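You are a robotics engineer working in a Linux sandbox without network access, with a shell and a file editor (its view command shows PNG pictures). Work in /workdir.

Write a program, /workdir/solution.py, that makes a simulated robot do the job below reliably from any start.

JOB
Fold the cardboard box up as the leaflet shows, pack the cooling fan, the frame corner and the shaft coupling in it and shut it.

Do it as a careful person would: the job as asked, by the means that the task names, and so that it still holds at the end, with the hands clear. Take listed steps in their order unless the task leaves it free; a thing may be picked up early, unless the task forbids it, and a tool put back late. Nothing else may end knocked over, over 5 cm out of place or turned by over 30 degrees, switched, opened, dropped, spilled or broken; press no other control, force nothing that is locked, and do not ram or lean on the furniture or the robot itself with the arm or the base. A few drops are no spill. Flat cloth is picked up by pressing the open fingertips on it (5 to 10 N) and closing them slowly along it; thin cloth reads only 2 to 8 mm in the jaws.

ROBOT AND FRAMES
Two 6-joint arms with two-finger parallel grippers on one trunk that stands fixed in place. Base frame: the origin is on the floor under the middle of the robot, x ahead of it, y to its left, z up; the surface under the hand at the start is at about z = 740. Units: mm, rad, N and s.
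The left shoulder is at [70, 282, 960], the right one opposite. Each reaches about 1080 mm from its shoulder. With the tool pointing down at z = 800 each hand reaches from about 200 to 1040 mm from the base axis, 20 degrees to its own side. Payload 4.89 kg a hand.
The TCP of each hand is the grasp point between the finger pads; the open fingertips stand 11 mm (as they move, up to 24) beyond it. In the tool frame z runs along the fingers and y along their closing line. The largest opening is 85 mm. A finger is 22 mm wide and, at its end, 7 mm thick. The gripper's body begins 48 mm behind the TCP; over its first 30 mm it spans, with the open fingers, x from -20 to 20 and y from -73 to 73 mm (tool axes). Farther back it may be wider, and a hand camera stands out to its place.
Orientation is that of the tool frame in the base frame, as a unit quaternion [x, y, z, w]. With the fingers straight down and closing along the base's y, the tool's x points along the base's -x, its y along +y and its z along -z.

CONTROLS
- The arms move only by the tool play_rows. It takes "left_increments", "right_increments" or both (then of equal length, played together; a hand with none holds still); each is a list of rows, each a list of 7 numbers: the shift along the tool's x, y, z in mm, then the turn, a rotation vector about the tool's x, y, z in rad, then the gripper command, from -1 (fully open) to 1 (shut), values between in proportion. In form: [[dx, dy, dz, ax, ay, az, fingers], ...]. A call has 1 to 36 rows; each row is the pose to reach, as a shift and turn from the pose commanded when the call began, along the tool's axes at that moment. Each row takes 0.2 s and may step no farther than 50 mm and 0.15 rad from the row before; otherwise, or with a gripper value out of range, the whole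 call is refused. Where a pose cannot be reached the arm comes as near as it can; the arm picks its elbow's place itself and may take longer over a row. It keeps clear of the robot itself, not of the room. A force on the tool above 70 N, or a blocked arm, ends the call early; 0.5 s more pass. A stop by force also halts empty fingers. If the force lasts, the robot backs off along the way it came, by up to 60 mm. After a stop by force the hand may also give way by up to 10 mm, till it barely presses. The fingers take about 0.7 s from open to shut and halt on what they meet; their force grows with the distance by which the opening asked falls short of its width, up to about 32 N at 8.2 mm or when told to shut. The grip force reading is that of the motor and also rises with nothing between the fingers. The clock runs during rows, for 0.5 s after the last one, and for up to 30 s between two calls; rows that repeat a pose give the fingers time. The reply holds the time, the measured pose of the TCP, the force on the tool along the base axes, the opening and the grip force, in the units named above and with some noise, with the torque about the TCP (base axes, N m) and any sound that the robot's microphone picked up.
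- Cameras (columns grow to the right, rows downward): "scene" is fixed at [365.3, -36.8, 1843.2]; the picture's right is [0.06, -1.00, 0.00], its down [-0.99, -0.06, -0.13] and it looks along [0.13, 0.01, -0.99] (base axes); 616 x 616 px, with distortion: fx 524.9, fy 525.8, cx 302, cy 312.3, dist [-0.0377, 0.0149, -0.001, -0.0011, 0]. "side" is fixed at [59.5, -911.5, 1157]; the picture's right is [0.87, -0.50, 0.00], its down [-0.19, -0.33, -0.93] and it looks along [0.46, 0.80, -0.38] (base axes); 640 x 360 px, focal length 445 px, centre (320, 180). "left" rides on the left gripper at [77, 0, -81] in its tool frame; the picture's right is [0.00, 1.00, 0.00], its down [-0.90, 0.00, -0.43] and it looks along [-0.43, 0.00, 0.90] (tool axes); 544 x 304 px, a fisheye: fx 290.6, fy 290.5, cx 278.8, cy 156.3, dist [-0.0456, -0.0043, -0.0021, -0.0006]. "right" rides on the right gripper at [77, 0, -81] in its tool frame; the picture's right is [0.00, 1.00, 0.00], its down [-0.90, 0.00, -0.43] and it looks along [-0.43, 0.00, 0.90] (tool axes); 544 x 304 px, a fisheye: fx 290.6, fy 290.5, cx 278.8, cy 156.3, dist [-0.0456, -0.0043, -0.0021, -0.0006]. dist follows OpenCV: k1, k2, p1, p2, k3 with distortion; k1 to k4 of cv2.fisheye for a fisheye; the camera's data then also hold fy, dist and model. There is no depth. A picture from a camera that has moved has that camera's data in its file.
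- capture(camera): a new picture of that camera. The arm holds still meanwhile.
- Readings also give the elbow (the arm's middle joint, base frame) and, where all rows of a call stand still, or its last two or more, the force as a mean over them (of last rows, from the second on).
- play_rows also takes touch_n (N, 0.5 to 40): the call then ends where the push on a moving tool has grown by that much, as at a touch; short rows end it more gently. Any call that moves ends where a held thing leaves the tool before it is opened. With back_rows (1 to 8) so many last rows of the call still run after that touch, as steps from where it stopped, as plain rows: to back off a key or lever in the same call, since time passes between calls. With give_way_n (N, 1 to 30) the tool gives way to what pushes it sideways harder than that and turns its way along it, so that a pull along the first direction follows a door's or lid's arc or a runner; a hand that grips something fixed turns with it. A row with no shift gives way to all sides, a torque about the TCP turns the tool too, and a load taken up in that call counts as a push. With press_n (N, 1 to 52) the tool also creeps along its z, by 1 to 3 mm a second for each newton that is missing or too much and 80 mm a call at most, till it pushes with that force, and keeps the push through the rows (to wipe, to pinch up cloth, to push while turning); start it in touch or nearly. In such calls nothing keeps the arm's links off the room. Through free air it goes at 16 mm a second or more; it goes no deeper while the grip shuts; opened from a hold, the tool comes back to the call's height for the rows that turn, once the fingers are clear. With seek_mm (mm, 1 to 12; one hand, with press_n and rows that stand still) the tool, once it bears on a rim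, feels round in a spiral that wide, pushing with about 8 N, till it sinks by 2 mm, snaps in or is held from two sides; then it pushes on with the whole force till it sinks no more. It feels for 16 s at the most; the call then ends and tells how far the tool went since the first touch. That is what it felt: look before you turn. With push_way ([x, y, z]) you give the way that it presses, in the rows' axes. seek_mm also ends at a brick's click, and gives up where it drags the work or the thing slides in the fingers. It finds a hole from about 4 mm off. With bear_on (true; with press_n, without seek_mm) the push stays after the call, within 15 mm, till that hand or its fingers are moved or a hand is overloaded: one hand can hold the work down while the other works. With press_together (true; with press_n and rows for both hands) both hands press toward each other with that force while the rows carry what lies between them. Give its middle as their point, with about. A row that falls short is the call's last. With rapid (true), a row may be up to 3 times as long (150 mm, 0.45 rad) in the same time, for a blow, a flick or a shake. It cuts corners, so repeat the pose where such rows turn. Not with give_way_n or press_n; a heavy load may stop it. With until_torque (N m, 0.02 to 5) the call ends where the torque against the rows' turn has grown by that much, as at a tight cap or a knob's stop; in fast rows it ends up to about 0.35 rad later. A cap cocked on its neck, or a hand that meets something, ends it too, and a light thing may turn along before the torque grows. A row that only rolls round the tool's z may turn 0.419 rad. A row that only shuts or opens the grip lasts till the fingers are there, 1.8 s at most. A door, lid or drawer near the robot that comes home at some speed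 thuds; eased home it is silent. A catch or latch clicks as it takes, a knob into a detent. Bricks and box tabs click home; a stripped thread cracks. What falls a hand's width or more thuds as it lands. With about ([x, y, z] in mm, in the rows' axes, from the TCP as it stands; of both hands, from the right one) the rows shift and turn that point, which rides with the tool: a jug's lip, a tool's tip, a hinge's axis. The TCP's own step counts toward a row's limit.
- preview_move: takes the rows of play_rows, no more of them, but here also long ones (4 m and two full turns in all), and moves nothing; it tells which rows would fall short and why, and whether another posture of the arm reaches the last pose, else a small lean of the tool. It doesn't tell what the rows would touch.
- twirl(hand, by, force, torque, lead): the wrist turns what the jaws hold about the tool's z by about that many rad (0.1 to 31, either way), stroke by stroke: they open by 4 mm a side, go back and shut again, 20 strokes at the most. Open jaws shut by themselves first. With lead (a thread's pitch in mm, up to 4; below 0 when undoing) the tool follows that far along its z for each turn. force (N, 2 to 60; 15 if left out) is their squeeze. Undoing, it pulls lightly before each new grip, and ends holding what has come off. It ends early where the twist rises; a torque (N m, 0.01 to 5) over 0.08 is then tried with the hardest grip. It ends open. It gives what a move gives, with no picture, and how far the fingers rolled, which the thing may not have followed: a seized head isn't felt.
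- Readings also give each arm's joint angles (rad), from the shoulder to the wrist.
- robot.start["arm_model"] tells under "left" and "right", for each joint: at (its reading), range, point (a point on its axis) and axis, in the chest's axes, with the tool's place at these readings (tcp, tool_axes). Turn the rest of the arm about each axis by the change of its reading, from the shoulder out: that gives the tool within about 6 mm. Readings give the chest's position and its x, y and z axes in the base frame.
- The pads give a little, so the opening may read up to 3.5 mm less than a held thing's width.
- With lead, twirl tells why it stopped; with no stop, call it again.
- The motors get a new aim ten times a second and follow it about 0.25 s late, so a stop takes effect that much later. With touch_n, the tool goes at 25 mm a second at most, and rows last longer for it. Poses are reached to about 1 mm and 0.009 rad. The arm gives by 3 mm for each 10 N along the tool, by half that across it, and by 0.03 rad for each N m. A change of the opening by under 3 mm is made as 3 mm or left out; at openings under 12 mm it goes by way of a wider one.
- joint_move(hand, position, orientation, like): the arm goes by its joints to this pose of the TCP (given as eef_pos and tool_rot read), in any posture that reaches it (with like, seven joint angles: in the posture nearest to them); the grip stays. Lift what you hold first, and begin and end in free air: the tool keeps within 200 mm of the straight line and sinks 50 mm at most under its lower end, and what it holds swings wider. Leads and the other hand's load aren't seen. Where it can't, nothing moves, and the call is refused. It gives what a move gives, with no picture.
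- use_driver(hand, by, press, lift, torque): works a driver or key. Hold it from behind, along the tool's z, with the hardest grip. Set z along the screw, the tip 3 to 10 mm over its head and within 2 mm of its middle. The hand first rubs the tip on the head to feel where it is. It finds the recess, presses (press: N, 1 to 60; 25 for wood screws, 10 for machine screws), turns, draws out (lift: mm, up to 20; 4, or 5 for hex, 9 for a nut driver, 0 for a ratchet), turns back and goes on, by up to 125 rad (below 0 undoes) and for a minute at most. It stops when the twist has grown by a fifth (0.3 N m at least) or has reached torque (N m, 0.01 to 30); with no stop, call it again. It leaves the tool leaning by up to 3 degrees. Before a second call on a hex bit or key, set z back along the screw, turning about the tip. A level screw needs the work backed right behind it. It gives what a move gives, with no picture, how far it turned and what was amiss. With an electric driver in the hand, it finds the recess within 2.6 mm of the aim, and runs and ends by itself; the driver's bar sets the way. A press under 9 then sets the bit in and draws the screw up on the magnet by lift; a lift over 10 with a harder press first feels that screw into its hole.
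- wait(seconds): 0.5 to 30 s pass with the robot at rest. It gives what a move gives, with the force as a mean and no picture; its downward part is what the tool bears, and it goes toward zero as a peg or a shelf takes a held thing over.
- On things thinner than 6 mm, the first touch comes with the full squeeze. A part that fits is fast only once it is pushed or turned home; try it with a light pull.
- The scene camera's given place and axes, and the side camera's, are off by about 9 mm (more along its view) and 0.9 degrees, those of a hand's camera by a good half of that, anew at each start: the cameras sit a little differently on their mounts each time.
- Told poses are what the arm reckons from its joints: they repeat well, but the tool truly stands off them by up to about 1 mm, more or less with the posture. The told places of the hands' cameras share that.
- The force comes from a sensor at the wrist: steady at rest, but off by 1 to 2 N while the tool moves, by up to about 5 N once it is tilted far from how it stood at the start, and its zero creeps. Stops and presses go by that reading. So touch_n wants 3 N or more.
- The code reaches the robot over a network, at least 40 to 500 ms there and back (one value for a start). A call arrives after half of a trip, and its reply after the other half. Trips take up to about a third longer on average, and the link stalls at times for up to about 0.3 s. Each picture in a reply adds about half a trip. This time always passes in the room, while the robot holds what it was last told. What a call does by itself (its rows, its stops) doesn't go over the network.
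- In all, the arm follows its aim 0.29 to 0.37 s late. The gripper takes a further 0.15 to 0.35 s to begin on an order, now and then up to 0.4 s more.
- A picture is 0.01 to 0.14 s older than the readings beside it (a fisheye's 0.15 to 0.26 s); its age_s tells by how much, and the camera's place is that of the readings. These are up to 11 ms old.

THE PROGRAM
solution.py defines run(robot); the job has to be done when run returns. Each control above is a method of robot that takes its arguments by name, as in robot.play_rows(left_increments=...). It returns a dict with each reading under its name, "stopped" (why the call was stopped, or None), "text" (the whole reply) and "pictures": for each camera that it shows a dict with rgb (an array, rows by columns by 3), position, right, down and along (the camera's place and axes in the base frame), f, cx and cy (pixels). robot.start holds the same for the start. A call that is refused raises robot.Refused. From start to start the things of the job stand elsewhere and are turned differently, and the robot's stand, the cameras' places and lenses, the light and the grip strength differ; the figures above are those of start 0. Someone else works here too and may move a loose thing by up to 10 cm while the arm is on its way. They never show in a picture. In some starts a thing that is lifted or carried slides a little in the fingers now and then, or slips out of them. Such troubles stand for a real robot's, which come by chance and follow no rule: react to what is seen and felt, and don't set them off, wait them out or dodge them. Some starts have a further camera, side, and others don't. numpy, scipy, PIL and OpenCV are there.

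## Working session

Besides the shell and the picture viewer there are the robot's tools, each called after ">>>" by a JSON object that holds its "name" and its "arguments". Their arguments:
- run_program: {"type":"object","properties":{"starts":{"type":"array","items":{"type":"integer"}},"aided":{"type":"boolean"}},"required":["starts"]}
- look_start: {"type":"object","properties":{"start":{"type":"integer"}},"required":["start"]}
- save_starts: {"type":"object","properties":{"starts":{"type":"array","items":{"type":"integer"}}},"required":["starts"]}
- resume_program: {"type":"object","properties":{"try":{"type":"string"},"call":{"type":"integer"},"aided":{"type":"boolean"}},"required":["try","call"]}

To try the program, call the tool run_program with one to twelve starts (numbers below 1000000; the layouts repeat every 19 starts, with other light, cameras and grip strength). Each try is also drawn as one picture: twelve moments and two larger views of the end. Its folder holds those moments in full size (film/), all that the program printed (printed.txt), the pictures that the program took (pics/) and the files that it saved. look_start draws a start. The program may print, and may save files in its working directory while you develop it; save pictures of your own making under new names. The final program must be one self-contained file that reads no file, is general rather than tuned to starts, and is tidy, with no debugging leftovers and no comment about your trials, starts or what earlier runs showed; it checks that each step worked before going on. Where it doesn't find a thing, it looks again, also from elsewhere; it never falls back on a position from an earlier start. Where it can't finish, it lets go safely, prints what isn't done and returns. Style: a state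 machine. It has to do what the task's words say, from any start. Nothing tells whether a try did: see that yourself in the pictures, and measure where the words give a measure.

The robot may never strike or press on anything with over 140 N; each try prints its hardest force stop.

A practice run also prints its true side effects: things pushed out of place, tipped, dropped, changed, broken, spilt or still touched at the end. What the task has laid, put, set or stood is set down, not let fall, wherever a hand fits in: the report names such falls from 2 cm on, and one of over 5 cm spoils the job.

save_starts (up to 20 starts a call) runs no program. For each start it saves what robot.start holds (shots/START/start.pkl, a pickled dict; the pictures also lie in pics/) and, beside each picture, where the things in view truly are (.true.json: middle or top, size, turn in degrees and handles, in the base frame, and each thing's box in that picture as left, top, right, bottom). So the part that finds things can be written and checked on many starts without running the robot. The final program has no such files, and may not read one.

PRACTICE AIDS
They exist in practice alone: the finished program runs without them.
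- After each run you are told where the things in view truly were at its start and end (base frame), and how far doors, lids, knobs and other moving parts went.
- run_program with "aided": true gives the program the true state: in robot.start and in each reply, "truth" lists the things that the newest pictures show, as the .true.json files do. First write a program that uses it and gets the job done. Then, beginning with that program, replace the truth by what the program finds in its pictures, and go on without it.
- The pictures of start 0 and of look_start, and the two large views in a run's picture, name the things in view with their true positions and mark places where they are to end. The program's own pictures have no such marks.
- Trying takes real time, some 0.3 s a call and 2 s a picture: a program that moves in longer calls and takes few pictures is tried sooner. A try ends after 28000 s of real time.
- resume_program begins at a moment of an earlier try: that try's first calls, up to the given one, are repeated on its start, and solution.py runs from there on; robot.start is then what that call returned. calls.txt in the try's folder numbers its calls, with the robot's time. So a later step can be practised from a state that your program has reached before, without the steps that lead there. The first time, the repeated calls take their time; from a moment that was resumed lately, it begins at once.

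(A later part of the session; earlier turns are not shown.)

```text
truly, parts that move: cardboard box left lid wing turns from 90 (shut) to 0 (open) degrees: 0 at the start, 0 to 93.8 on the way, 93.7 at the end; cardboard box left back ear turns from 90 (shut) to 0 (open) degrees: 0 at the start, -57.1 to 156.4 on the way, 85.1 at the end; cardboard box lid turns from 90 (shut) to 0 (open) degrees: 0 at the start, -1.2 to 0.2 on the way, -1.1 at the end; cardboard box left side turns from 90 (shut) to 0 (open) degrees: 0 at the start, 0 to 152.7 on the way, 90 at the end; cardboard box back wall turns from 90 (shut) to 0 (open) degrees: -0 at the start, -0 to 81.2 on the way, 30.2 at the end; cardboard box lid flap turns from 90 (shut) to 0 (open) degrees: 0 at the start, 0 to 54 on the way, 53.7 at the end; cardboard box right lid wing turns from 90 (shut) to 0 (open) degrees: 0 at the start, 0 to 93.4 on the way, 93.4 at the end; cardboard box left front ear turns from 90 (shut) to 0 (open) degrees: -0 at the start, -57.1 to 156.6 on the way, 89.6 at the end

start 3: the program ran to its end; ended at 812 s after 325 calls; force stops 5, the hardest at 70 N; side effects: none; picture: runs/047_start3/film.png
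truly, at the start (base frame, mm): cardboard box middle [506.0, -252.0, 741.0], turned -158.0 degrees; cooling fan middle [594.0, 83.0, 758.0], turned -142.0 degrees; cardboard box inside top [507.0, -254.0, 743.0], turned -158.0 degrees; frame corner middle [549.0, 155.0, 762.0], turned -156.0 degrees; shaft coupling middle [504.0, 228.0, 763.0], turned -148.0 degrees; spares board middle [549.0, 155.0, 744.0], turned -148.0 degrees; cardboard box left side middle [621.0, -206.0, 741.0], turned to 0.0 degrees (shut 90.0, open 0.0); cardboard box leaflet middle [810.0, -258.0, 873.0], turned -84.0 degrees; cardboard box back wall middle [547.0, -354.0, 741.0], turned to -0.0 degrees (shut 90.0, open 0.0); cardboard box left back ear middle [661.0, -306.0, 741.0], turned to 0.0 degrees (shut 90.0, open 0.0); cardboard box front wall middle [466.0, -151.0, 741.0], turned to -0.0 degrees (shut 90.0, open 0.0); cardboard box left front ear middle [581.0, -106.0, 741.0], turned to -0.0 degrees (shut 90.0, open 0.0); cardboard box wall top middle [454.0, -122.0, 741.0], turned to -0.0 degrees (shut 90.0, open 0.0); cardboard box right side middle [391.0, -298.0, 741.0], turned to 0.0 degrees (shut 90.0, open 0.0); cardboard box lid middle [585.0, -450.0, 741.0], turned to 0.0 degrees (shut 90.0, open 0.0); cardboard box left lid wing middle [692.0, -412.0, 741.0], turned to 0.0 degrees (shut 90.0, open 0.0)
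truly, at the end (base frame, mm): cardboard box middle [559.0, -255.0, 741.0], turned 180.0 degrees; cooling fan middle [610.0, -260.0, 753.0], turned -92.0 degrees; cardboard box inside top [559.0, -256.0, 743.0], turned 180.0 degrees; frame corner middle [559.0, -275.0, 757.0], turned -91.0 degrees; shaft coupling middle [509.0, -258.0, 758.0], turned -149.0 degrees; cardboard box lid flap middle [557.0, -519.0, 868.0], turned to 54.4 degrees (shut 90.0, open 0.0); cardboard box right lid wing middle [467.0, -442.0, 827.0], turned to 93.2 degrees (shut 90.0, open 0.0); cardboard box lid middle [558.0, -450.0, 807.0], turned to -0.6 degrees (shut 90.0, open 0.0); cardboard box wall top middle [560.0, -176.0, 796.0], turned to 90.8 degrees (shut 90.0, open 0.0); cardboard box left lid wing middle [648.0, -444.0, 827.0], turned to 93.7 degrees (shut 90.0, open 0.0); cardboard box right front ear middle [492.0, -176.0, 769.0], turned to 89.6 degrees (shut 90.0, open 0.0); cardboard box front wall middle [560.0, -173.0, 769.0], turned to 89.5 degrees (shut 90.0, open 0.0); cardboard box inner wall middle [560.0, -180.0, 769.0], turned to 88.5 degrees (shut 90.0, open 0.0); cardboard box left front ear middle [627.0, -177.0, 769.0], turned to 89.6 degrees (shut 90.0, open 0.0); cardboard box right side middle [462.0, -254.0, 769.0], turned to 89.5 degrees (shut 90.0, open 0.0); cardboard box left side middle [656.0, -255.0, 769.0], turned to 89.9 degrees (shut 90.0, open 0.0)
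truly, parts that move: cardboard box left side turns from 90 (shut) to 0 (open) degrees: 0 at the start, 0 to 151.2 on the way, 89.9 at the end; cardboard box back wall turns from 90 (shut) to 0 (open) degrees: -0 at the start, -0 to 77.9 on the way, 30.2 at the end; cardboard box left back ear turns from 90 (shut) to 0 (open) degrees: 0 at the start, -53.1 to 156.6 on the way, 85.1 at the end; cardboard box front wall turns from 90 (shut) to 0 (open) degrees: -0 at the start, -0 to 90.5 on the way, 89.5 at the end; cardboard box left front ear turns from 90 (shut) to 0 (open) degrees: -0 at the start, -53.1 to 157.2 on the way, 89.6 at the end; cardboard box wall top turns from 90 (shut) to 0 (open) degrees: -0 at the start, -0.1 to 98 on the way, 90.8 at the end; cardboard box right side turns from 90 (shut) to 0 (open) degrees: 0 at the start, 0 to 150.1 on the way, 89.5 at the end; cardboard box lid turns from 90 (shut) to 0 (open) degrees: 0 at the start, -1.4 to 0.2 on the way, -0.6 at the end

start 4: the program ran to its end; ended at 555 s after 231 calls; force stops 0; side effects: none; picture: runs/047_start4/film.png
truly, at the start (base frame, mm): cardboard box middle [482.0, -260.0, 741.0], turned 160.0 degrees; cooling fan middle [554.0, 134.0, 758.0], turned 171.0 degrees; cardboard box inside top [482.0, -261.0, 743.0], turned 160.0 degrees; frame corner middle [575.0, 216.0, 762.0], turned 157.0 degrees; shaft coupling middle [597.0, 299.0, 763.0], turned 165.0 degrees; cardboard box left side middle [599.0, -303.0, 741.0], turned to -0.0 degrees (shut 90.0, open 0.0); cardboard box left front ear middle [636.0, -202.0, 741.0], turned to -0.0 degrees (shut 90.0, open 0.0); cardboard box front wall middle [521.0, -157.0, 741.0], turned to -0.0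 degrees (shut 90.0, open 0.0); spares board middle [575.0, 216.0, 744.0], turned 165.0 degrees; cardboard box wall top middle [531.0, -128.0, 741.0], turned to -0.0 degrees (shut 90.0, open 0.0); cardboard box inner wall middle [542.0, -100.0, 741.0], turned to 0.0 degrees (shut 90.0, open 0.0); cardboard box left back ear middle [561.0, -404.0, 741.0], turned to 0.0 degrees (shut 90.0, open 0.0); cardboard box back wall middle [444.0, -362.0, 741.0], turned to -0.0 degrees (shut 90.0, open 0.0); cardboard box right side middle [366.0, -216.0, 741.0], turned to -0.0 degrees (shut 90.0, open 0.0); cardboard box right front ear middle [404.0, -116.0, 741.0], turned to -0.0 degrees (shut 90.0, open 0.0); cardboard box leaflet middle [891.0, -212.0, 873.0], turned -101.0 degrees
truly, at the end (base frame, mm): cardboard box middle [576.0, -260.0, 780.0], turned 179.0 degrees; cooling fan middle [554.0, 134.0, 758.0], turned 171.0 degrees; cardboard box inside top [576.0, -263.0, 781.0], turned 179.0 degrees; frame corner middle [575.0, 216.0, 762.0], turned 157.0 degrees; shaft coupling middle [597.0, 299.0, 763.0], turned 165.0 degrees; cardboard box wall top middle [576.0, -218.0, 866.0], turned to 93.9 degrees (shut 90.0, open 0.0); cardboard box right front ear middle [509.0, -204.0, 842.0], turned to 89.6 degrees (shut 90.0, open 0.0); cardboard box front wall middle [577.0, -202.0, 844.0], turned to 89.5 degrees (shut 90.0, open 0.0); cardboard box inner wall middle [576.0, -208.0, 840.0], turned to 85.4 degrees (shut 90.0, open 0.0); cardboard box left front ear middle [644.0, -205.0, 842.0], turned to 89.6 degrees (shut 90.0, open 0.0); cardboard box right side middle [479.0, -273.0, 805.0], turned to 89.7 degrees (shut 90.0, open 0.0); cardboard box right lid wing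 middle [483.0, -466.0, 763.0], turned to 92.9 degrees (shut 90.0, open 0.0); cardboard box lid flap middle [573.0, -554.0, 760.0], turned to 52.1 degrees (shut 90.0, open 0.0); cardboard box left side middle [672.0, -275.0, 805.0], turned to 89.7 degrees (shut 90.0, open 0.0); cardboard box lid middle [574.0, -464.0, 742.0], turned to -0.3 degrees (shut 90.0, open 0.0); cardboard box left lid wing middle [664.0, -468.0, 763.0], turned to 93.8 degrees (shut 90.0, open 0.0)
truly, parts that move: cardboard box left side turns from 90 (shut) to 0 (open) degrees: -0 at the start, -0 to 152.9 on the way, 89.7 at the end; cardboard box left front ear turns from 90 (shut) to 0 (open) degrees: -0 at the start, -58 to 155.4 on the way, 89.6 at the end; cardboard box front wall turns from 90 (shut) to 0 (open) degrees: -0 at the start, -0.1 to 90.5 on the way, 89.5 at the end; cardboard box wall top turns from 90 (shut) to 0 (open) degrees: -0 at the start, -0 to 97 on the way, 93.9 at the end; cardboard box inner wall turns from 90 (shut) to 0 (open) degrees: 0 at the start, 0 to 108.7 on the way, 85.4 at the end; cardboard box left back ear turns from 90 (shut) to 0 (open) degrees: 0 at the start, -58 to 157.5 on the way, 84.5 at the end; cardboard box back wall turns from 90 (shut) to 0 (open) degrees: -0 at the start, -0 to 80.7 on the way, 28.7 at the end; cardboard box right side turns from 90 (shut) to 0 (open) degrees: -0 at the start, -0 to 150.9 on the way, 89.7 at the end

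start 5: the program ran to its end; ended at 598 s after 225 calls; force stops 0; side effects: none; picture: runs/047_start5/film.png
truly, at the start (base frame, mm): cardboard box middle [472.0, -186.0, 741.0], turned 174.0 degrees; cooling fan middle [669.0, 101.0, 758.0], turned -134.0 degrees; cardboard box inside top [472.0, -188.0, 743.0], turned 174.0 degrees; frame corner middle [613.0, 166.0, 762.0], turned -148.0 degrees; shaft coupling middle [558.0, 231.0, 763.0], turned -140.0 degrees; cardboard box left back ear middle [584.0, -307.0, 741.0], turned to 0.0 degrees (shut 90.0, open 0.0); cardboard box leaflet middle [812.0, -261.0, 873.0], turned -103.0 degrees; cardboard box left side middle [596.0, -200.0, 741.0], turned to 0.0 degrees (shut 90.0, open 0.0); cardboard box left lid wing middle [561.0, -414.0, 741.0], turned to 0.0 degrees (shut 90.0, open 0.0); cardboard box back wall middle [460.0, -294.0, 741.0], turned to -0.0 degrees (shut 90.0, open 0.0); spares board middle [613.0, 166.0, 744.0], turned -140.0 degrees; cardboard box lid middle [449.0, -398.0, 741.0], turned to 0.0 degrees (shut 90.0, open 0.0); cardboard box left front ear middle [608.0, -93.0, 741.0], turned to -0.0 degrees (shut 90.0, open 0.0); cardboard box lid flap middle [437.0, -497.0, 741.0], turned to 0.0 degrees (shut 90.0, open 0.0); cardboard box front wall middle [485.0, -77.0, 741.0], turned to -0.0 degrees (shut 90.0, open 0.0); cardboard box right back ear middle [337.0, -279.0, 741.0], turned to 0.0 degrees (shut 90.0, open 0.0)
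truly, at the end (base frame, mm): cardboard box middle [509.0, -297.0, 781.0], turned 179.0 degrees; cooling fan middle [669.0, 101.0, 758.0], turned -134.0 degrees; cardboard box inside top [509.0, -299.0, 782.0], turned 179.0 degrees; frame corner middle [613.0, 166.0, 762.0], turned -148.0 degrees; shaft coupling middle [558.0, 231.0, 763.0], turned -140.0 degrees; cardboard box wall top middle [510.0, -255.0, 867.0], turned to 93.9 degrees (shut 90.0, open 0.0); cardboard box front wall middle [510.0, -239.0, 845.0], turned to 89.5 degrees (shut 90.0, open 0.0); cardboard box right front ear middle [443.0, -241.0, 844.0], turned to 89.6 degrees (shut 90.0, open 0.0); cardboard box inner wall middle [510.0, -245.0, 842.0], turned to 85.3 degrees (shut 90.0, open 0.0); cardboard box left front ear middle [577.0, -243.0, 843.0], turned to 89.6 degrees (shut 90.0, open 0.0); cardboard box right side middle [412.0, -309.0, 805.0], turned to 89.8 degrees (shut 90.0, open 0.0); cardboard box lid flap middle [504.0, -590.0, 760.0], turned to 53.6 degrees (shut 90.0, open 0.0); cardboard box lid middle [506.0, -500.0, 742.0], turned to -0.3 degrees (shut 90.0, open 0.0); cardboard box left side middle [605.0, -312.0, 805.0], turned to 90.2 degrees (shut 90.0, open 0.0); cardboard box right lid wing middle [392.0, -501.0, 742.0], turned to 0.5 degrees (shut 90.0, open 0.0); cardboard box left lid wing middle [596.0, -505.0, 763.0], turned to 93.7 degrees (shut 90.0, open 0.0)
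truly, parts that move: cardboard box left back ear turns from 90 (shut) to 0 (open) degrees: 0 at the start, -57.6 to 157.8 on the way, 85.4 at the end; cardboard box left side turns from 90 (shut) to 0 (open) degrees: 0 at the start, 0 to 152.8 on the way, 90.2 at the end; cardboard box left lid wing turns from 90 (shut) to 0 (open) degrees: 0 at the start, 0 to 93.7 on the way, 93.7 at the end; cardboard box back wall turns from 90 (shut) to 0 (open) degrees: -0 at the start, -0 to 82.2 on the way, 29.4 at the end; cardboard box lid turns from 90 (shut) to 0 (open) degrees: 0 at the start, -1.2 to 0.2 on the way, -0.3 at the end; cardboard box left front ear turns from 90 (shut) to 0 (open) degrees: -0 at the start, -57.6 to 157 on the way, 89.6 at the end; cardboard box lid flap turns from 90 (shut) to 0 (open) degrees: 0 at the start, 0 to 53.8 on the way, 53.6 at the end; cardboard box front wall turns from 90 (shut) to 0 (open) degrees: -0 at the start, -0 to 90.5 on the way, 89.5 at the end

start 6: the program ran to its end; ended at 624 s after 263 calls; force stops 0; side effects: none; picture: runs/047_start6/film.png
truly, at the start (base frame, mm): cardboard box middle [456.0, -87.0, 741.0], turned 150.0 degrees; cooling fan middle [491.0, 194.0, 758.0], turned -150.0 degrees; cardboard box inside top [456.0, -88.0, 743.0], turned 150.0 degrees; frame corner middle [455.0, 271.0, 762.0], turned -164.0 degrees; shaft coupling middle [420.0, 348.0, 763.0], turned -156.0 degrees; cardboard box left side middle [564.0, -149.0, 741.0], turned to -0.0 degrees (shut 90.0, open 0.0); cardboard box left front ear middle [618.0, -56.0, 741.0], turned to -0.0 degrees (shut 90.0, open 0.0); cardboard box front wall middle [511.0, 8.0, 741.0], turned to -0.0 degrees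 (shut 90.0, open 0.0); cardboard box wall top middle [526.0, 34.0, 741.0], turned to -0.0 degrees (shut 90.0, open 0.0); cardboard box leaflet middle [809.0, -44.0, 873.0], turned -96.0 degrees; cardboard box left back ear middle [510.0, -242.0, 741.0], turned to 0.0 degrees (shut 90.0, open 0.0); cardboard box inner wall middle [542.0, 61.0, 741.0], turned to 0.0 degrees (shut 90.0, open 0.0); cardboard box back wall middle [402.0, -182.0, 741.0], turned to -0.0 degrees (shut 90.0, open 0.0); cardboard box right side middle [349.0, -25.0, 741.0], turned to 0.0 degrees (shut 90.0, open 0.0); spares board middle [455.0, 271.0, 744.0], turned -156.0 degrees; cardboard box right front ear middle [403.0, 68.0, 741.0], turned to -0.0 degrees (shut 90.0, open 0.0)
truly, at the end (base frame, mm): cardboard box middle [524.0, -152.0, 741.0], turned -170.0 degrees; cooling fan middle [575.0, -146.0, 753.0], turned -80.0 degrees; cardboard box inside top [524.0, -154.0, 743.0], turned -170.0 degrees; frame corner middle [526.0, -174.0, 757.0], turned -81.0 degrees; shaft coupling middle [471.0, -165.0, 758.0], turned -146.0 degrees; cardboard box wall top middle [510.0, -75.0, 797.0], turned to 89.1 degrees (shut 90.0, open 0.0); cardboard box lid middle [525.0, -159.0, 798.0], turned to 91.2 degrees (shut 90.0, open 0.0); cardboard box lid flap middle [511.0, -83.0, 777.0], turned to 88.4 degrees (shut 90.0, open 0.0); cardboard box right front ear middle [444.0, -87.0, 769.0], turned to 89.6 degrees (shut 90.0, open 0.0); cardboard box inner wall middle [510.0, -79.0, 770.0], turned to 90.2 degrees (shut 90.0, open 0.0); cardboard box front wall middle [509.0, -72.0, 769.0], turned to 89.5 degrees (shut 90.0, open 0.0); cardboard box right lid wing middle [435.0, -172.0, 777.0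], turned to 92.4 degrees (shut 90.0, open 0.0); cardboard box left front ear middle [576.0, -63.0, 769.0], turned to 89.6 degrees (shut 90.0, open 0.0); cardboard box right side middle [429.0, -169.0, 769.0], turned to 89.6 degrees (shut 90.0, open 0.0); cardboard box left lid wing middle [614.0, -139.0, 777.0], turned to 92.9 degrees (shut 90.0, open 0.0); cardboard box left side middle [619.0, -135.0, 769.0], turned to 89.8 degrees (shut 90.0, open 0.0)
truly, parts that move: cardboard box left side turns from 90 (shut) to 0 (open) degrees: -0 at the start, -0 to 154.4 on the way, 89.8 at the end; cardboard box left front ear turns from 90 (shut) to 0 (open) degrees: -0 at the start, -61.9 to 157.5 on the way, 89.6 at the end; cardboard box front wall turns from 90 (shut) to 0 (open) degrees: -0 at the start, -0 to 90.5 on the way, 89.5 at the end; cardboard box wall top turns from 90 (shut) to 0 (open) degrees: -0 at the start, -0 to 97.7 on the way, 89.1 at the end; cardboard box left back ear turns from 90 (shut) to 0 (open) degrees: 0 at the start, -61.9 to 156.4 on the way, 89.5 at the end; cardboard box inner wall turns from 90 (shut) to 0 (open) degrees: 0 at the start, 0 to 108.9 on the way, 90.2 at the end; cardboard box back wall turns from 90 (shut) to 0 (open) degrees: -0 at the start, -0.4 to 90.5 on the way, 87.6 at the end; cardboard box right side turns from 90 (shut) to 0 (open) degrees: 0 at the start, 0 to 150.7 on the way, 89.6 at the end

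start 7: the program ran to its end; ended at 627 s after 264 calls; force stops 0; side effects: none; picture: runs/047_start7/film.png
truly, at the start (base frame, mm): cardboard box middle [423.0, -250.0, 741.0], turned 155.0 degrees; cooling fan middle [356.0, 69.0, 758.0], turned 140.0 degrees; cardboard box inside top [423.0, -251.0, 743.0], turned 155.0 degrees; frame corner middle [417.0, 128.0, 762.0], turned 126.0 degrees; shaft coupling middle [478.0, 187.0, 763.0], turned 134.0 degrees; cardboard box leaflet middle [743.0, -226.0, 873.0], turned -88.0 degrees; cardboard box left side middle [536.0, -302.0, 741.0], turned to 0.0 degrees (shut 90.0, open 0.0); cardboard box left front ear middle [581.0, -205.0, 741.0], turned to -0.0 degrees (shut 90.0, open 0.0); cardboard box left back ear middle [490.0, -400.0, 741.0], turned to 0.0 degrees (shut 90.0, open 0.0); cardboard box front wall middle [470.0, -151.0, 741.0], turned to -0.0 degrees (shut 90.0, open 0.0); cardboard box wall top middle [483.0, -123.0, 741.0], turned to -0.0 degrees (shut 90.0, open 0.0); cardboard box inner wall middle [496.0, -95.0, 741.0], turned to -0.0 degrees (shut 90.0, open 0.0); cardboard box back wall middle [377.0, -349.0, 741.0], turned to -0.0 degrees (shut 90.0, open 0.0); cardboard box left lid wing middle [434.0, -494.0, 741.0], turned to 0.0 degrees (shut 90.0, open 0.0); cardboard box right side middle [311.0, -197.0, 741.0], turned to 0.0 degrees (shut 90.0, open 0.0); cardboard box right front ear middle [357.0, -100.0, 741.0], turned to -0.0 degrees (shut 90.0, open 0.0)
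truly, at the end (base frame, mm): cardboard box middle [481.0, -310.0, 782.0], turned -170.0 degrees; cooling fan middle [356.0, 69.0, 758.0], turned 140.0 degrees; cardboard box inside top [481.0, -312.0, 782.0], turned -170.0 degrees; frame corner middle [417.0, 128.0, 762.0], turned 126.0 degrees; shaft coupling middle [478.0, 187.0, 763.0], turned 134.0 degrees; cardboard box wall top middle [474.0, -269.0, 869.0], turned to 87.8 degrees (shut 90.0, open 0.0); cardboard box right front ear middle [405.0, -268.0, 845.0], turned to 89.6 degrees (shut 90.0, open 0.0); cardboard box front wall middle [471.0, -253.0, 846.0], turned to 89.5 degrees (shut 90.0, open 0.0); cardboard box inner wall middle [472.0, -259.0, 843.0], turned to 91.4 degrees (shut 90.0, open 0.0); cardboard box left front ear middle [538.0, -244.0, 845.0], turned to 89.6 degrees (shut 90.0, open 0.0); cardboard box right side middle [388.0, -340.0, 806.0], turned to 89.6 degrees (shut 90.0, open 0.0); cardboard box right lid wing middle [429.0, -528.0, 763.0], turned to 98.5 degrees (shut 90.0, open 0.0); cardboard box lid flap middle [531.0, -598.0, 760.0], turned to 52.3 degrees (shut 90.0, open 0.0); cardboard box lid middle [516.0, -509.0, 742.0], turned to -0.3 degrees (shut 90.0, open 0.0); cardboard box left side middle [578.0, -307.0, 806.0], turned to 89.9 degrees (shut 90.0, open 0.0); cardboard box left lid wing middle [606.0, -497.0, 763.0], turned to 93.7 degrees (shut 90.0, open 0.0)
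truly, parts that move: cardboard box left side turns from 90 (shut) to 0 (open) degrees: 0 at the start, 0 to 153.3 on the way, 89.9 at the end; cardboard box left front ear turns from 90 (shut) to 0 (open) degrees: -0 at the start, -58.9 to 157.2 on the way, 89.6 at the end; cardboard box left back ear turns from 90 (shut) to 0 (open) degrees: 0 at the start, -58.8 to 156.7 on the way, 85 at the end; cardboard box front wall turns from 90 (shut) to 0 (open) degrees: -0 at the start, -0 to 90.4 on the way, 89.5 at the end; cardboard box wall top turns from 90 (shut) to 0 (open) degrees: -0 at the start, -0 to 98 on the way, 87.8 at the end; cardboard box inner wall turns from 90 (shut) to 0 (open) degrees: -0 at the start, -0 to 110.6 on the way, 91.4 at the end; cardboard box back wall turns from 90 (shut) to 0 (open) degrees: -0 at the start, -0.4 to 84.1 on the way, 29.9 at the end; cardboard box left lid wing turns from 90 (shut) to 0 (open) degrees: 0 at the start, 0 to 93.8 on the way, 93.7 at the end

start 8: the program ran to its end; ended at 686 s after 314 calls; force stops 0; side effects: none; picture: runs/047_start8/film.png
truly, at the start (base frame, mm): cardboard box middle [431.0, -305.0, 741.0], turned -145.0 degrees; cooling fan middle [339.0, 105.0, 758.0], turned 86.0 degrees; cardboard box inside top [432.0, -306.0, 743.0], turned -145.0 degrees; frame corner middle [422.0, 89.0, 762.0], turned 72.0 degrees; shaft coupling middle [506.0, 74.0, 763.0], turned 80.0 degrees; cardboard box left lid wing middle [647.0, -418.0, 741.0], turned to 0.0 degrees (shut 90.0, open 0.0); cardboard box lid middle [552.0, -480.0, 741.0], turned to 0.0 degrees (shut 90.0, open 0.0); cardboard box lid flap middle [609.0, -562.0, 741.0], turned to 0.0 degrees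 (shut 90.0, open 0.0); cardboard box left back ear middle [594.0, -323.0, 741.0], turned to 0.0 degrees (shut 90.0, open 0.0); cardboard box back wall middle [493.0, -395.0, 741.0], turned to -0.0 degrees (shut 90.0, open 0.0); cardboard box leaflet middle [797.0, -274.0, 873.0], turned -92.0 degrees; cardboard box right lid wing middle [461.0, -547.0, 741.0], turned to 0.0 degrees (shut 90.0, open 0.0); spares board middle [422.0, 89.0, 744.0], turned 80.0 degrees; cardboard box right back ear middle [390.0, -464.0, 741.0], turned to 0.0 degrees (shut 90.0, open 0.0); cardboard box left side middle [533.0, -234.0, 741.0], turned to 0.0 degrees (shut 90.0, open 0.0); cardboard box left front ear middle [471.0, -146.0, 741.0], turned to -0.0 degrees (shut 90.0, open 0.0)
truly, at the end (base frame, mm): cardboard box middle [502.0, -287.0, 781.0], turned -170.0 degrees; cooling fan middle [339.0, 105.0, 758.0], turned 86.0 degrees; cardboard box inside top [502.0, -290.0, 782.0], turned -170.0 degrees; frame corner middle [422.0, 89.0, 762.0], turned 72.0 degrees; shaft coupling middle [506.0, 74.0, 763.0], turned 80.0 degrees; cardboard box wall top middle [495.0, -246.0, 868.0], turned to 88.8 degrees (shut 90.0, open 0.0); cardboard box right front ear middle [426.0, -245.0, 844.0], turned to 89.6 degrees (shut 90.0, open 0.0); cardboard box front wall middle [492.0, -230.0, 846.0], turned to 89.5 degrees (shut 90.0, open 0.0); cardboard box inner wall middle [493.0, -237.0, 842.0], turned to 90.4 degrees (shut 90.0, open 0.0); cardboard box left front ear middle [559.0, -222.0, 844.0], turned to 89.6 degrees (shut 90.0, open 0.0); cardboard box right side middle [408.0, -317.0, 806.0], turned to 89.3 degrees (shut 90.0, open 0.0); cardboard box right lid wing middle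 [447.0, -506.0, 763.0], turned to 93.3 degrees (shut 90.0, open 0.0); cardboard box lid flap middle [551.0, -576.0, 760.0], turned to 52.6 degrees (shut 90.0, open 0.0); cardboard box lid middle [536.0, -487.0, 742.0], turned to -0.6 degrees (shut 90.0, open 0.0); cardboard box left side middle [599.0, -284.0, 806.0], turned to 89.8 degrees (shut 90.0, open 0.0); cardboard box left lid wing middle [626.0, -476.0, 763.0], turned to 93.7 degrees (shut 90.0, open 0.0)
truly, parts that move: cardboard box left lid wing turns from 90 (shut) to 0 (open) degrees: 0 at the start, 0 to 93.8 on the way, 93.7 at the end; cardboard box lid turns from 90 (shut) to 0 (open) degrees: 0 at the start, -1.2 to 0.2 on the way, -0.6 at the end; cardboard box lid flap turns from 90 (shut) to 0 (open) degrees: 0 at the start, 0 to 53.1 on the way, 52.6 at the end; cardboard box left back ear turns from 90 (shut) to 0 (open) degrees: 0 at the start, -54 to 156.9 on the way, 84.9 at the end; cardboard box back wall turns from 90 (shut) to 0 (open) degrees: -0 at the start, -0 to 82.7 on the way, 29.7 at the end; cardboard box right lid wing turns from 90 (shut) to 0 (open) degrees: 0 at the start, 0 to 93.4 on the way, 93.3 at the end; cardboard box right back ear turns from 90 (shut) to 0 (open) degrees: 0 at the start, -40.1 to 156 on the way, 84 at the end; cardboard box left side turns from 90 (shut) to 0 (open) degrees: 0 at the start, 0 to 151.5 on the way, 89.8 at the end

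start 10: the program ran to its end; ended at 641 s after 248 calls; force stops 0; side effects: none; picture: runs/047_start10/film.png
truly, at the start (base frame, mm): cardboard box middle [459.0, -273.0, 741.0], turned -158.0 degrees; cooling fan middle [399.0, 22.0, 758.0], turned 153.0 degrees; cardboard box inside top [460.0, -275.0, 743.0], turned -158.0 degrees; frame corner middle [446.0, 92.0, 762.0], turned 139.0 degrees; shaft coupling middle [493.0, 163.0, 763.0], turned 147.0 degrees; cardboard box back wall middle [501.0, -374.0, 741.0], turned to -0.0 degrees (shut 90.0, open 0.0); cardboard box left back ear middle [615.0, -326.0, 741.0], turned to 0.0 degrees (shut 90.0, open 0.0); cardboard box left side middle [574.0, -226.0, 741.0], turned to 0.0 degrees (shut 90.0, open 0.0); cardboard box lid middle [540.0, -471.0, 741.0], turned to 0.0 degrees (shut 90.0, open 0.0); cardboard box left lid wing middle [646.0, -431.0, 741.0], turned to 0.0 degrees (shut 90.0, open 0.0); cardboard box right back ear middle [385.0, -420.0, 741.0], turned to 0.0 degrees (shut 90.0, open 0.0); cardboard box front wall middle [418.0, -172.0, 741.0], turned to -0.0 degrees (shut 90.0, open 0.0); spares board middle [446.0, 92.0, 744.0], turned 147.0 degrees; cardboard box right side middle [344.0, -320.0, 741.0], turned to 0.0 degrees (shut 90.0, open 0.0); cardboard box left front ear middle [533.0, -127.0, 741.0], turned to -0.0 degrees (shut 90.0, open 0.0); cardboard box wall top middle [406.0, -144.0, 741.0], turned to -0.0 degrees (shut 90.0, open 0.0)
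truly, at the end (base frame, mm): cardboard box middle [493.0, -293.0, 782.0], turned -170.0 degrees; cooling fan middle [399.0, 22.0, 758.0], turned 153.0 degrees; cardboard box inside top [494.0, -295.0, 782.0], turned -170.0 degrees; frame corner middle [446.0, 92.0, 762.0], turned 139.0 degrees; shaft coupling middle [493.0, 163.0, 763.0], turned 147.0 degrees; cardboard box wall top middle [486.0, -253.0, 868.0], turned to 91.0 degrees (shut 90.0, open 0.0); cardboard box right front ear middle [418.0, -251.0, 844.0], turned to 89.6 degrees (shut 90.0, open 0.0); cardboard box front wall middle [484.0, -236.0, 846.0], turned to 89.5 degrees (shut 90.0, open 0.0); cardboard box inner wall middle [485.0, -243.0, 843.0], turned to 88.2 degrees (shut 90.0, open 0.0); cardboard box left front ear middle [550.0, -228.0, 844.0], turned to 89.6 degrees (shut 90.0, open 0.0); cardboard box right side middle [400.0, -323.0, 806.0], turned to 89.8 degrees (shut 90.0, open 0.0); cardboard box right lid wing middle [438.0, -512.0, 763.0], turned to 93.4 degrees (shut 90.0, open 0.0); cardboard box lid flap middle [542.0, -582.0, 760.0], turned to 53.4 degrees (shut 90.0, open 0.0); cardboard box lid middle [527.0, -493.0, 742.0], turned to -0.3 degrees (shut 90.0, open 0.0); cardboard box left side middle [591.0, -291.0, 806.0], turned to 89.9 degrees (shut 90.0, open 0.0); cardboard box left lid wing middle [617.0, -482.0, 763.0], turned to 93.8 degrees (shut 90.0, open 0.0)
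truly, parts that move: cardboard box back wall turns from 90 (shut) to 0 (open) degrees: -0 at the start, -0.1 to 82.6 on the way, 29.6 at the end; cardboard box left back ear turns from 90 (shut) to 0 (open) degrees: 0 at the start, -61.5 to 156.5 on the way, 85 at the end; cardboard box left side turns from 90 (shut) to 0 (open) degrees: 0 at the start, 0 to 154.1 on the way, 89.9 at the end; cardboard box lid turns from 90 (shut) to 0 (open) degrees: 0 at the start, -1.3 to 0.2 on the way, -0.3 at the end; cardboard box left lid wing turns from 90 (shut) to 0 (open) degrees: 0 at the start, 0 to 94 on the way, 93.8 at the end; cardboard box right back ear turns from 90 (shut) to 0 (open) degrees: 0 at the start, -48.5 to 157 on the way, 84.8 at the end; cardboard box front wall turns from 90 (shut) to 0 (open) degrees: -0 at the start, -0 to 90.5 on the way, 89.5 at the end; cardboard box right side turns from 90 (shut) to 0 (open) degrees: 0 at the start, 0 to 149.6 on the way, 89.8 at the end

start 11: the program ran to its end; ended at 603 s after 254 calls; force stops 0; side effects: none; picture: runs/047_start11/film.png
truly, at the start (base frame, mm): cardboard box middle [382.0, -161.0, 741.0], turned -170.0 degrees; cooling fan middle [387.0, 141.0, 758.0], turned 77.0 degrees; cardboard box inside top [383.0, -163.0, 743.0], turned -170.0 degrees; frame corner middle [467.0, 113.0, 762.0], turned 63.0 degrees; shaft coupling middle [547.0, 85.0, 763.0], turned 71.0 degrees; cardboard box leaflet middle [739.0, -201.0, 873.0], turned -87.0 degrees; cardboard box left lid wing middle [530.0, -356.0, 741.0], turned to 0.0 degrees (shut 90.0, open 0.0); cardboard box left back ear middle [523.0, -246.0, 741.0], turned to 0.0 degrees (shut 90.0, open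 0.0); cardboard box left side middle [505.0, -140.0, 741.0], turned to 0.0 degrees (shut 90.0, open 0.0); cardboard box lid middle [418.0, -372.0, 741.0], turned to 0.0 degrees (shut 90.0, open 0.0); cardboard box back wall middle [401.0, -269.0, 741.0], turned to -0.0 degrees (shut 90.0, open 0.0); cardboard box lid flap middle [435.0, -470.0, 741.0], turned to 0.0 degrees (shut 90.0, open 0.0); spares board middle [467.0, 113.0, 744.0], turned 71.0 degrees; cardboard box left front ear middle [486.0, -34.0, 741.0], turned to -0.0 degrees (shut 90.0, open 0.0); cardboard box right lid wing middle [307.0, -394.0, 741.0], turned to 0.0 degrees (shut 90.0, open 0.0); trial print middle [930.0, 250.0, 785.0], turned -76.0 degrees
truly, at the end (base frame, mm): cardboard box middle [481.0, -309.0, 781.0], turned -170.0 degrees; cooling fan middle [387.0, 141.0, 758.0], turned 77.0 degrees; cardboard box inside top [481.0, -311.0, 782.0], turned -170.0 degrees; frame corner middle [467.0, 113.0, 762.0], turned 63.0 degrees; shaft coupling middle [547.0, 85.0, 763.0], turned 71.0 degrees; cardboard box wall top middle [473.0, -268.0, 868.0], turned to 87.2 degrees (shut 90.0, open 0.0); cardboard box right front ear middle [405.0, -267.0, 844.0], turned to 89.6 degrees (shut 90.0, open 0.0); cardboard box front wall middle [470.0, -252.0, 845.0], turned to 89.5 degrees (shut 90.0, open 0.0); cardboard box inner wall middle [471.0, -258.0, 842.0], turned to 92.0 degrees (shut 90.0, open 0.0); cardboard box left front ear middle [537.0, -243.0, 844.0], turned to 89.6 degrees (shut 90.0, open 0.0); cardboard box right side middle [388.0, -339.0, 805.0], turned to 89.5 degrees (shut 90.0, open 0.0); cardboard box right lid wing middle [428.0, -528.0, 763.0], turned to 93.2 degrees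 (shut 90.0, open 0.0); cardboard box lid flap middle [533.0, -597.0, 760.0], turned to 53.3 degrees (shut 90.0, open 0.0); cardboard box lid middle [517.0, -508.0, 742.0], turned to -0.3 degrees (shut 90.0, open 0.0); cardboard box left side middle [578.0, -305.0, 805.0], turned to 89.9 degrees (shut 90.0, open 0.0); cardboard box left lid wing middle [606.0, -496.0, 763.0], turned to 93.7 degrees (shut 90.0, open 0.0)
truly, parts that move: cardboard box left lid wing turns from 90 (shut) to 0 (open) degrees: 0 at the start, 0 to 93.9 on the way, 93.7 at the end; cardboard box left back ear turns from 90 (shut) to 0 (open) degrees: 0 at the start, -58 to 157.2 on the way, 84.8 at the end; cardboard box left side turns from 90 (shut) to 0 (open) degrees: 0 at the start, 0 to 153 on the way, 89.9 at the end; cardboard box lid turns from 90 (shut) to 0 (open) degrees: 0 at the start, -1.2 to 1.2 on the way, -0.3 at the end; cardboard box back wall turns from 90 (shut) to 0 (open) degrees: -0 at the start, -0.3 to 82.6 on the way, 29.4 at the end; cardboard box lid flap turns from 90 (shut) to 0 (open) degrees: 0 at the start, 0 to 53.7 on the way, 53.3 at the end; cardboard box left front ear turns from 90 (shut) to 0 (open) degrees: -0 at the start, -58 to 157.5 on the way, 89.6 at the end; cardboard box right lid wing turns from 90 (shut) to 0 (open) degrees: 0 at the start, 0 to 93.2 on the way, 93.2 at the end

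start 18: the program ran to its end; ended at 847 s after 401 calls; force stops 0; side effects: none; picture: runs/047_start18/film.png
truly, at the start (base frame, mm): cardboard box middle [412.0, -149.0, 741.0], turned -172.0 degrees; cooling fan middle [339.0, 156.0, 758.0], turned 108.0 degrees; cardboard box inside top [412.0, -151.0, 743.0], turned -172.0 degrees; frame corner middle [422.0, 173.0, 762.0], turned 94.0 degrees; shaft coupling middle [505.0, 190.0, 763.0], turned 102.0 degrees; cardboard box leaflet middle [682.0, -201.0, 873.0], turned -89.0 degrees; cardboard box left back ear middle [549.0, -238.0, 741.0], turned to 0.0 degrees (shut 90.0, open 0.0); cardboard box left lid wing middle [553.0, -348.0, 741.0], turned to 0.0 degrees (shut 90.0, open 0.0); cardboard box left side middle [535.0, -132.0, 741.0], turned to 0.0 degrees (shut 90.0, open 0.0); cardboard box back wall middle [427.0, -257.0, 741.0], turned to -0.0 degrees (shut 90.0, open 0.0); spares board middle [422.0, 173.0, 744.0], turned 102.0 degrees; cardboard box lid middle [441.0, -360.0, 741.0], turned to 0.0 degrees (shut 90.0, open 0.0); cardboard box lid flap middle [454.0, -459.0, 741.0], turned to 0.0 degrees (shut 90.0, open 0.0); cardboard box left front ear middle [520.0, -25.0, 741.0], turned to -0.0 degrees (shut 90.0, open 0.0); cardboard box right back ear middle [303.0, -272.0, 741.0], turned to 0.0 degrees (shut 90.0, open 0.0); cardboard box right lid wing middle [329.0, -379.0, 741.0], turned to 0.0 degrees (shut 90.0, open 0.0)
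truly, at the end (base frame, mm): cardboard box middle [419.0, -308.0, 741.0], turned -160.0 degrees; cooling fan middle [472.0, -295.0, 753.0], turned 110.0 degrees; cardboard box inside top [419.0, -310.0, 743.0], turned -160.0 degrees; frame corner middle [422.0, 173.0, 762.0], turned 94.0 degrees; shaft coupling middle [505.0, 190.0, 763.0], turned 102.0 degrees; cardboard box lid flap middle [508.0, -559.0, 866.0], turned to 52.1 degrees (shut 90.0, open 0.0); cardboard box right lid wing middle [399.0, -516.0, 826.0], turned to 98.3 degrees (shut 90.0, open 0.0); cardboard box wall top middle [392.0, -234.0, 797.0], turned to 84.9 degrees (shut 90.0, open 0.0); cardboard box lid middle [485.0, -493.0, 806.0], turned to -1.2 degrees (shut 90.0, open 0.0); cardboard box inner wall middle [393.0, -238.0, 770.0], turned to 94.4 degrees (shut 90.0, open 0.0); cardboard box front wall middle [391.0, -231.0, 769.0], turned to 89.5 degrees (shut 90.0, open 0.0); cardboard box left lid wing middle [568.0, -455.0, 827.0], turned to 93.6 degrees (shut 90.0, open 0.0); cardboard box right front ear middle [329.0, -257.0, 769.0], turned to 89.6 degrees (shut 90.0, open 0.0); cardboard box left front ear middle [455.0, -211.0, 769.0], turned to 89.6 degrees (shut 90.0, open 0.0); cardboard box right side middle [328.0, -341.0, 769.0], turned to 89.6 degrees (shut 90.0, open 0.0); cardboard box left side middle [510.0, -275.0, 769.0], turned to 89.7 degrees (shut 90.0, open 0.0)
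truly, parts that move: cardboard box left back ear turns from 90 (shut) to 0 (open) degrees: 0 at the start, -61.1 to 156.9 on the way, 84.7 at the end; cardboard box left lid wing turns from 90 (shut) to 0 (open) degrees: 0 at the start, 0 to 93.8 on the way, 93.6 at the end; cardboard box left side turns from 90 (shut) to 0 (open) degrees: 0 at the start, 0 to 154.1 on the way, 89.7 at the end; cardboard box back wall turns from 90 (shut) to 0 (open) degrees: -0 at the start, -0.1 to 83.4 on the way, 30.2 at the end; cardboard box lid turns from 90 (shut) to 0 (open) degrees: 0 at the start, -1.2 to 0.2 on the way, -1.2 at the end; cardboard box lid flap turns from 90 (shut) to 0 (open) degrees: 0 at the start, 0 to 52.7 on the way, 52.1 at the end; cardboard box left front ear turns from 90 (shut) to 0 (open) degrees: -0 at the start, -61.1 to 157.4 on the way, 89.6 at the end; cardboard box right back ear turns from 90 (shut) to 0 (open) degrees: 0 at the start, -48.4 to 156.8 on the way, 84.5 at the end
```

```bash
cd /workdir && wc -l src/*.py && cat sm.sh mk.sh && cat dev/wrap.py
```

```text
  133 src/p1.py
  336 src/p2.py
  340 src/p3.py
  670 src/p4.py
 1479 total
#!/bin/bash
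# summary of a run's logs: sm.sh 033 [maxlines]
for d in $(ls -d /workdir/runs/$1_start* | sort -t t -k4 -V); do echo "## $(basename $d)"
grep -v "sight\|^    #" $d/log.txt | grep -v "fit.*q0.[789]\|fit.*q1" | awk '/^== [A-Z]/{printf "%s%s ", substr($2,1,7),$3; n=1; next} {if(n)print ""; n=0; print substr($0,1,170)}' | head -${2:-30}
grep "out of reach\|leant\|thud\|blocked\|limit" $d/log.txt | grep "^    #" | sed 's/\(#[0-9]*\).* w[0-9]* /\1 /; s/ out of reach, approached as far as the arm can//' | cut -c1-170 | head -6
done
#!/bin/bash
# mk.sh [config lines]   dev build;  SNAP=file to resume;  EXTRA=file with hook code
cd /workdir
python3 - "$@" <<'P'
import sys,os
s=''.join(open(f'src/p{i}.py').read()+('\n' if i<4 else '') for i in (1,2,3,4))
c='\n'.join(sys.argv[1:])
if os.environ.get('SNAP'): c+=f"\nRESUME={open(os.environ['SNAP'],'rb').read()!r}"
if os.environ.get('EXTRA'): c+='\n'+open(os.environ['EXTRA']).read()
s+=open('dev/wrap.py').read().replace('#CONFIG',c)
open('solution.py','w').write(s); compile(s,'solution.py','exec')
P


# ======== development wrapper ========
import pickle, base64, zlib, time, builtins, traceback
np.set_printoptions(precision=1, suppress=True, linewidth=200)
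_log = open("log.txt", "w", buffering=1)
def print(*a):
    _log.write(" ".join(str(x) for x in a) + "\n")
STOP = None
RESUME = None
VERBOSE = 1
HOOK = None
#CONFIG

class Proxy:
    def __init__(s, robot):
        s.r = robot; s.start = robot.start; s.Refused = robot.Refused; s.n = 0; s.T = {}; s.t = 0; s.seen = {}; s.job = None; s.pics = 0
        s.upd(robot.start)
    def upd(s, r):
        s.t = r.get("time_s", s.t)
        for t in r.get("truth") or []: s.T[t["name"].replace("cardboard box ", "")] = t
    def __getattr__(s, name):
        f = getattr(s.r, name)
        def g(**kw):
            r = f(**kw); s.n += 1; s.upd(r)
            if name == "capture": s.pics += 1
            if name == "play_rows":
                extra = [l for l in r["text"].split("\n") if l and not l.startswith(("left_", "right_", "chest", "time_s", "left joints", "right joints", "stops so far"))]
                e = " | ".join(extra).replace("; the commanded pose is now the measured one", "").replace("the force on the tool changed by as much as was asked; the commanded pose now lies on the row's line, as far along as the tool got", "touch")
                if VERBOSE > 1 or (e and "touch" not in e):
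                    a = s.job.arms; old = a.reading; a.reading = r; tip = lambda h: a.in_frame(*a.measured(h), min(85, max(0, a.width(h)))).tip
                    print(f"    #{s.n} {s.t:.0f}s", *[f"{h[0].upper()} {tip(h)} F{a.force(h)} w{a.width(h):.0f}" for h in HANDS if h + "_increments" in kw], e[:260], s.angles() if VERBOSE > 1 else "", (f"box {s.box()}" if VERBOSE > 2 else ""), f"tilt {s.T['cardboard box']['tilt']}" if s.T.get("cardboard box", {}).get("tilt") else "")
                    a.reading = old
            return r
        return g
    def angles(s):
        a = {n.replace(" wall", "").replace("left ", "F.").replace("right ", "N.").replace("wall top", "rim"): round(t["now"]) for n, t in s.T.items() if "now" in t and abs(t["now"] - s.seen.get(n, 0)) > 1.5}
        s.seen.update({n: t["now"] for n, t in s.T.items() if "now" in t and abs(t["now"] - s.seen.get(n, 0)) > 1.5})
        return " ".join(f"{k}={v}" for k, v in a.items())
    def box(s):
        b = s.T.get("cardboard box")
        return None if b is None else np.array([*b["centre"][:2], b["yaw"] % 360 - 180])

_BoxFit = BoxFit
class BoxFit(_BoxFit):
    def __init__(s, views, shape, pose, *a, **k):
        t = time.process_time()
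        super().__init__(views, shape, pose, *a, **k)
        b = PX.box()
        print(f"  #{PX.n} {PX.t:.0f}s fit {'+'.join(v.camera.name[0] for v in views)} q{s.quality:.2f} {np.round(s.qualities * 100)} {s.pose} moved {s.pose - pose}", f"err {s.pose - b}" if b is not None else "",
              {n: round(v) for n, v in s.shape.items() if abs(v - shape[n]) > 4} or "", PX.angles(), f"{time.process_time() - t:.1f}s")

class DevPlanner(Planner):
    def best_place(s, state, shape, pose, margin):
        t = time.process_time(); n = PX.n
        p = super().best_place(state, shape, pose, margin)
        print(f"  plan {state.name} from {pose} margin {s.work_margin(TASKS[state], [pose])} to {p}", "" if p is None else f"work {s.work_margin(TASKS[state], [p])} body {s.body_margin(shape, [p])}", f"{PX.n - n} previews {time.process_time() - t:.1f}s")
        return p
Planner = DevPlanner

class DevJob(Job):
    def sight(s, view, part, centre, reach):
        r = super().sight(view, part, centre, reach)
        t = PX.T.get(part.name)
        print(f"  sight {part.name} {view.camera.name} {r.score:.2f} {r.at} {r.turn}", "" if t is None else f"err {r.at - t['centre'][:2]} yaw {t.get('yaw')}")
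        return r

def snapshot(job):
    d = {k: v for k, v in job.__dict__.items() if k not in ("robot", "arms", "planner", "steps", "site", "cameras", "state", "held", "hints", "packed", "failures", "carried", "empty_view")}
    return dict(plain=d, state=job.state.name, held=job.held and tuple(job.held), hints={p.name: v for p, v in job.hints.items()}, packed=[p.name for p in job.packed],
                cams={n: (c.fix, c.tint) for n, c in job.cameras.items()}, site=(job.site.bare, job.site.under_box), aims=job.arms.aims, clicks=job.arms.clicks, model=PX.start.get("arm_model"), chest=PX.start.get("chest position"))

def run(robot):
    global PX
    PX = Proxy(robot)
    snap = pickle.loads(zlib.decompress(base64.b64decode(RESUME))) if RESUME else None
    if snap: PX.start = {**robot.start, "arm_model": snap["model"], "chest position": snap["chest"]}
    job = PX.job = DevJob(PX)
    if snap:
        by = {p.name: p for p in PARTS}
        job.__dict__.update(snap["plain"]); job.state = State[snap["state"]]; job.held = snap["held"] and (ON_LID if tuple(snap["held"]) == tuple(ON_LID) else Hold(*snap["held"]))
        job.hints = {by[n]: v for n, v in snap["hints"].items()}; job.packed = [by[n] for n in snap["packed"]]
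        for n, (fix, tint) in snap["cams"].items(): job.cameras[n].fix, job.cameras[n].tint = fix, tint
        job.site.bare, job.site.under_box = snap["site"]; job.site.update()
        job.arms.aims = snap["aims"]; job.arms.clicks = snap.get("clicks", 2 * (job.state.value > State.INNER_WALL.value)); job.arms.frame = job.pose
    class Stop(BaseException): pass
    def wrapped(state, step):
        def f():
            print(f"== {state.name} #{PX.n} {PX.t:.0f}s pics {PX.pics}", PX.angles())
            if job.pose is not None: open(f"snap_{PX.n}_{state.name}.b64", "wb").write(base64.b64encode(zlib.compress(pickle.dumps(snapshot(job)))))
            if STOP and state.name == STOP: raise Stop
            if HOOK: HOOK(job, state)
            return step()
        return f
    job.steps = {k: wrapped(k, v) for k, v in job.steps.items()}
    try: job.run()
    except Stop:
        if HOOK: HOOK(job, None)
    except Exception: print(traceback.format_exc())
    print(f"== end #{PX.n} {PX.t:.0f}s pics {PX.pics}", dict((k[0].name + str(k[1]), v) for k, v in job.failures.items() if v))
```

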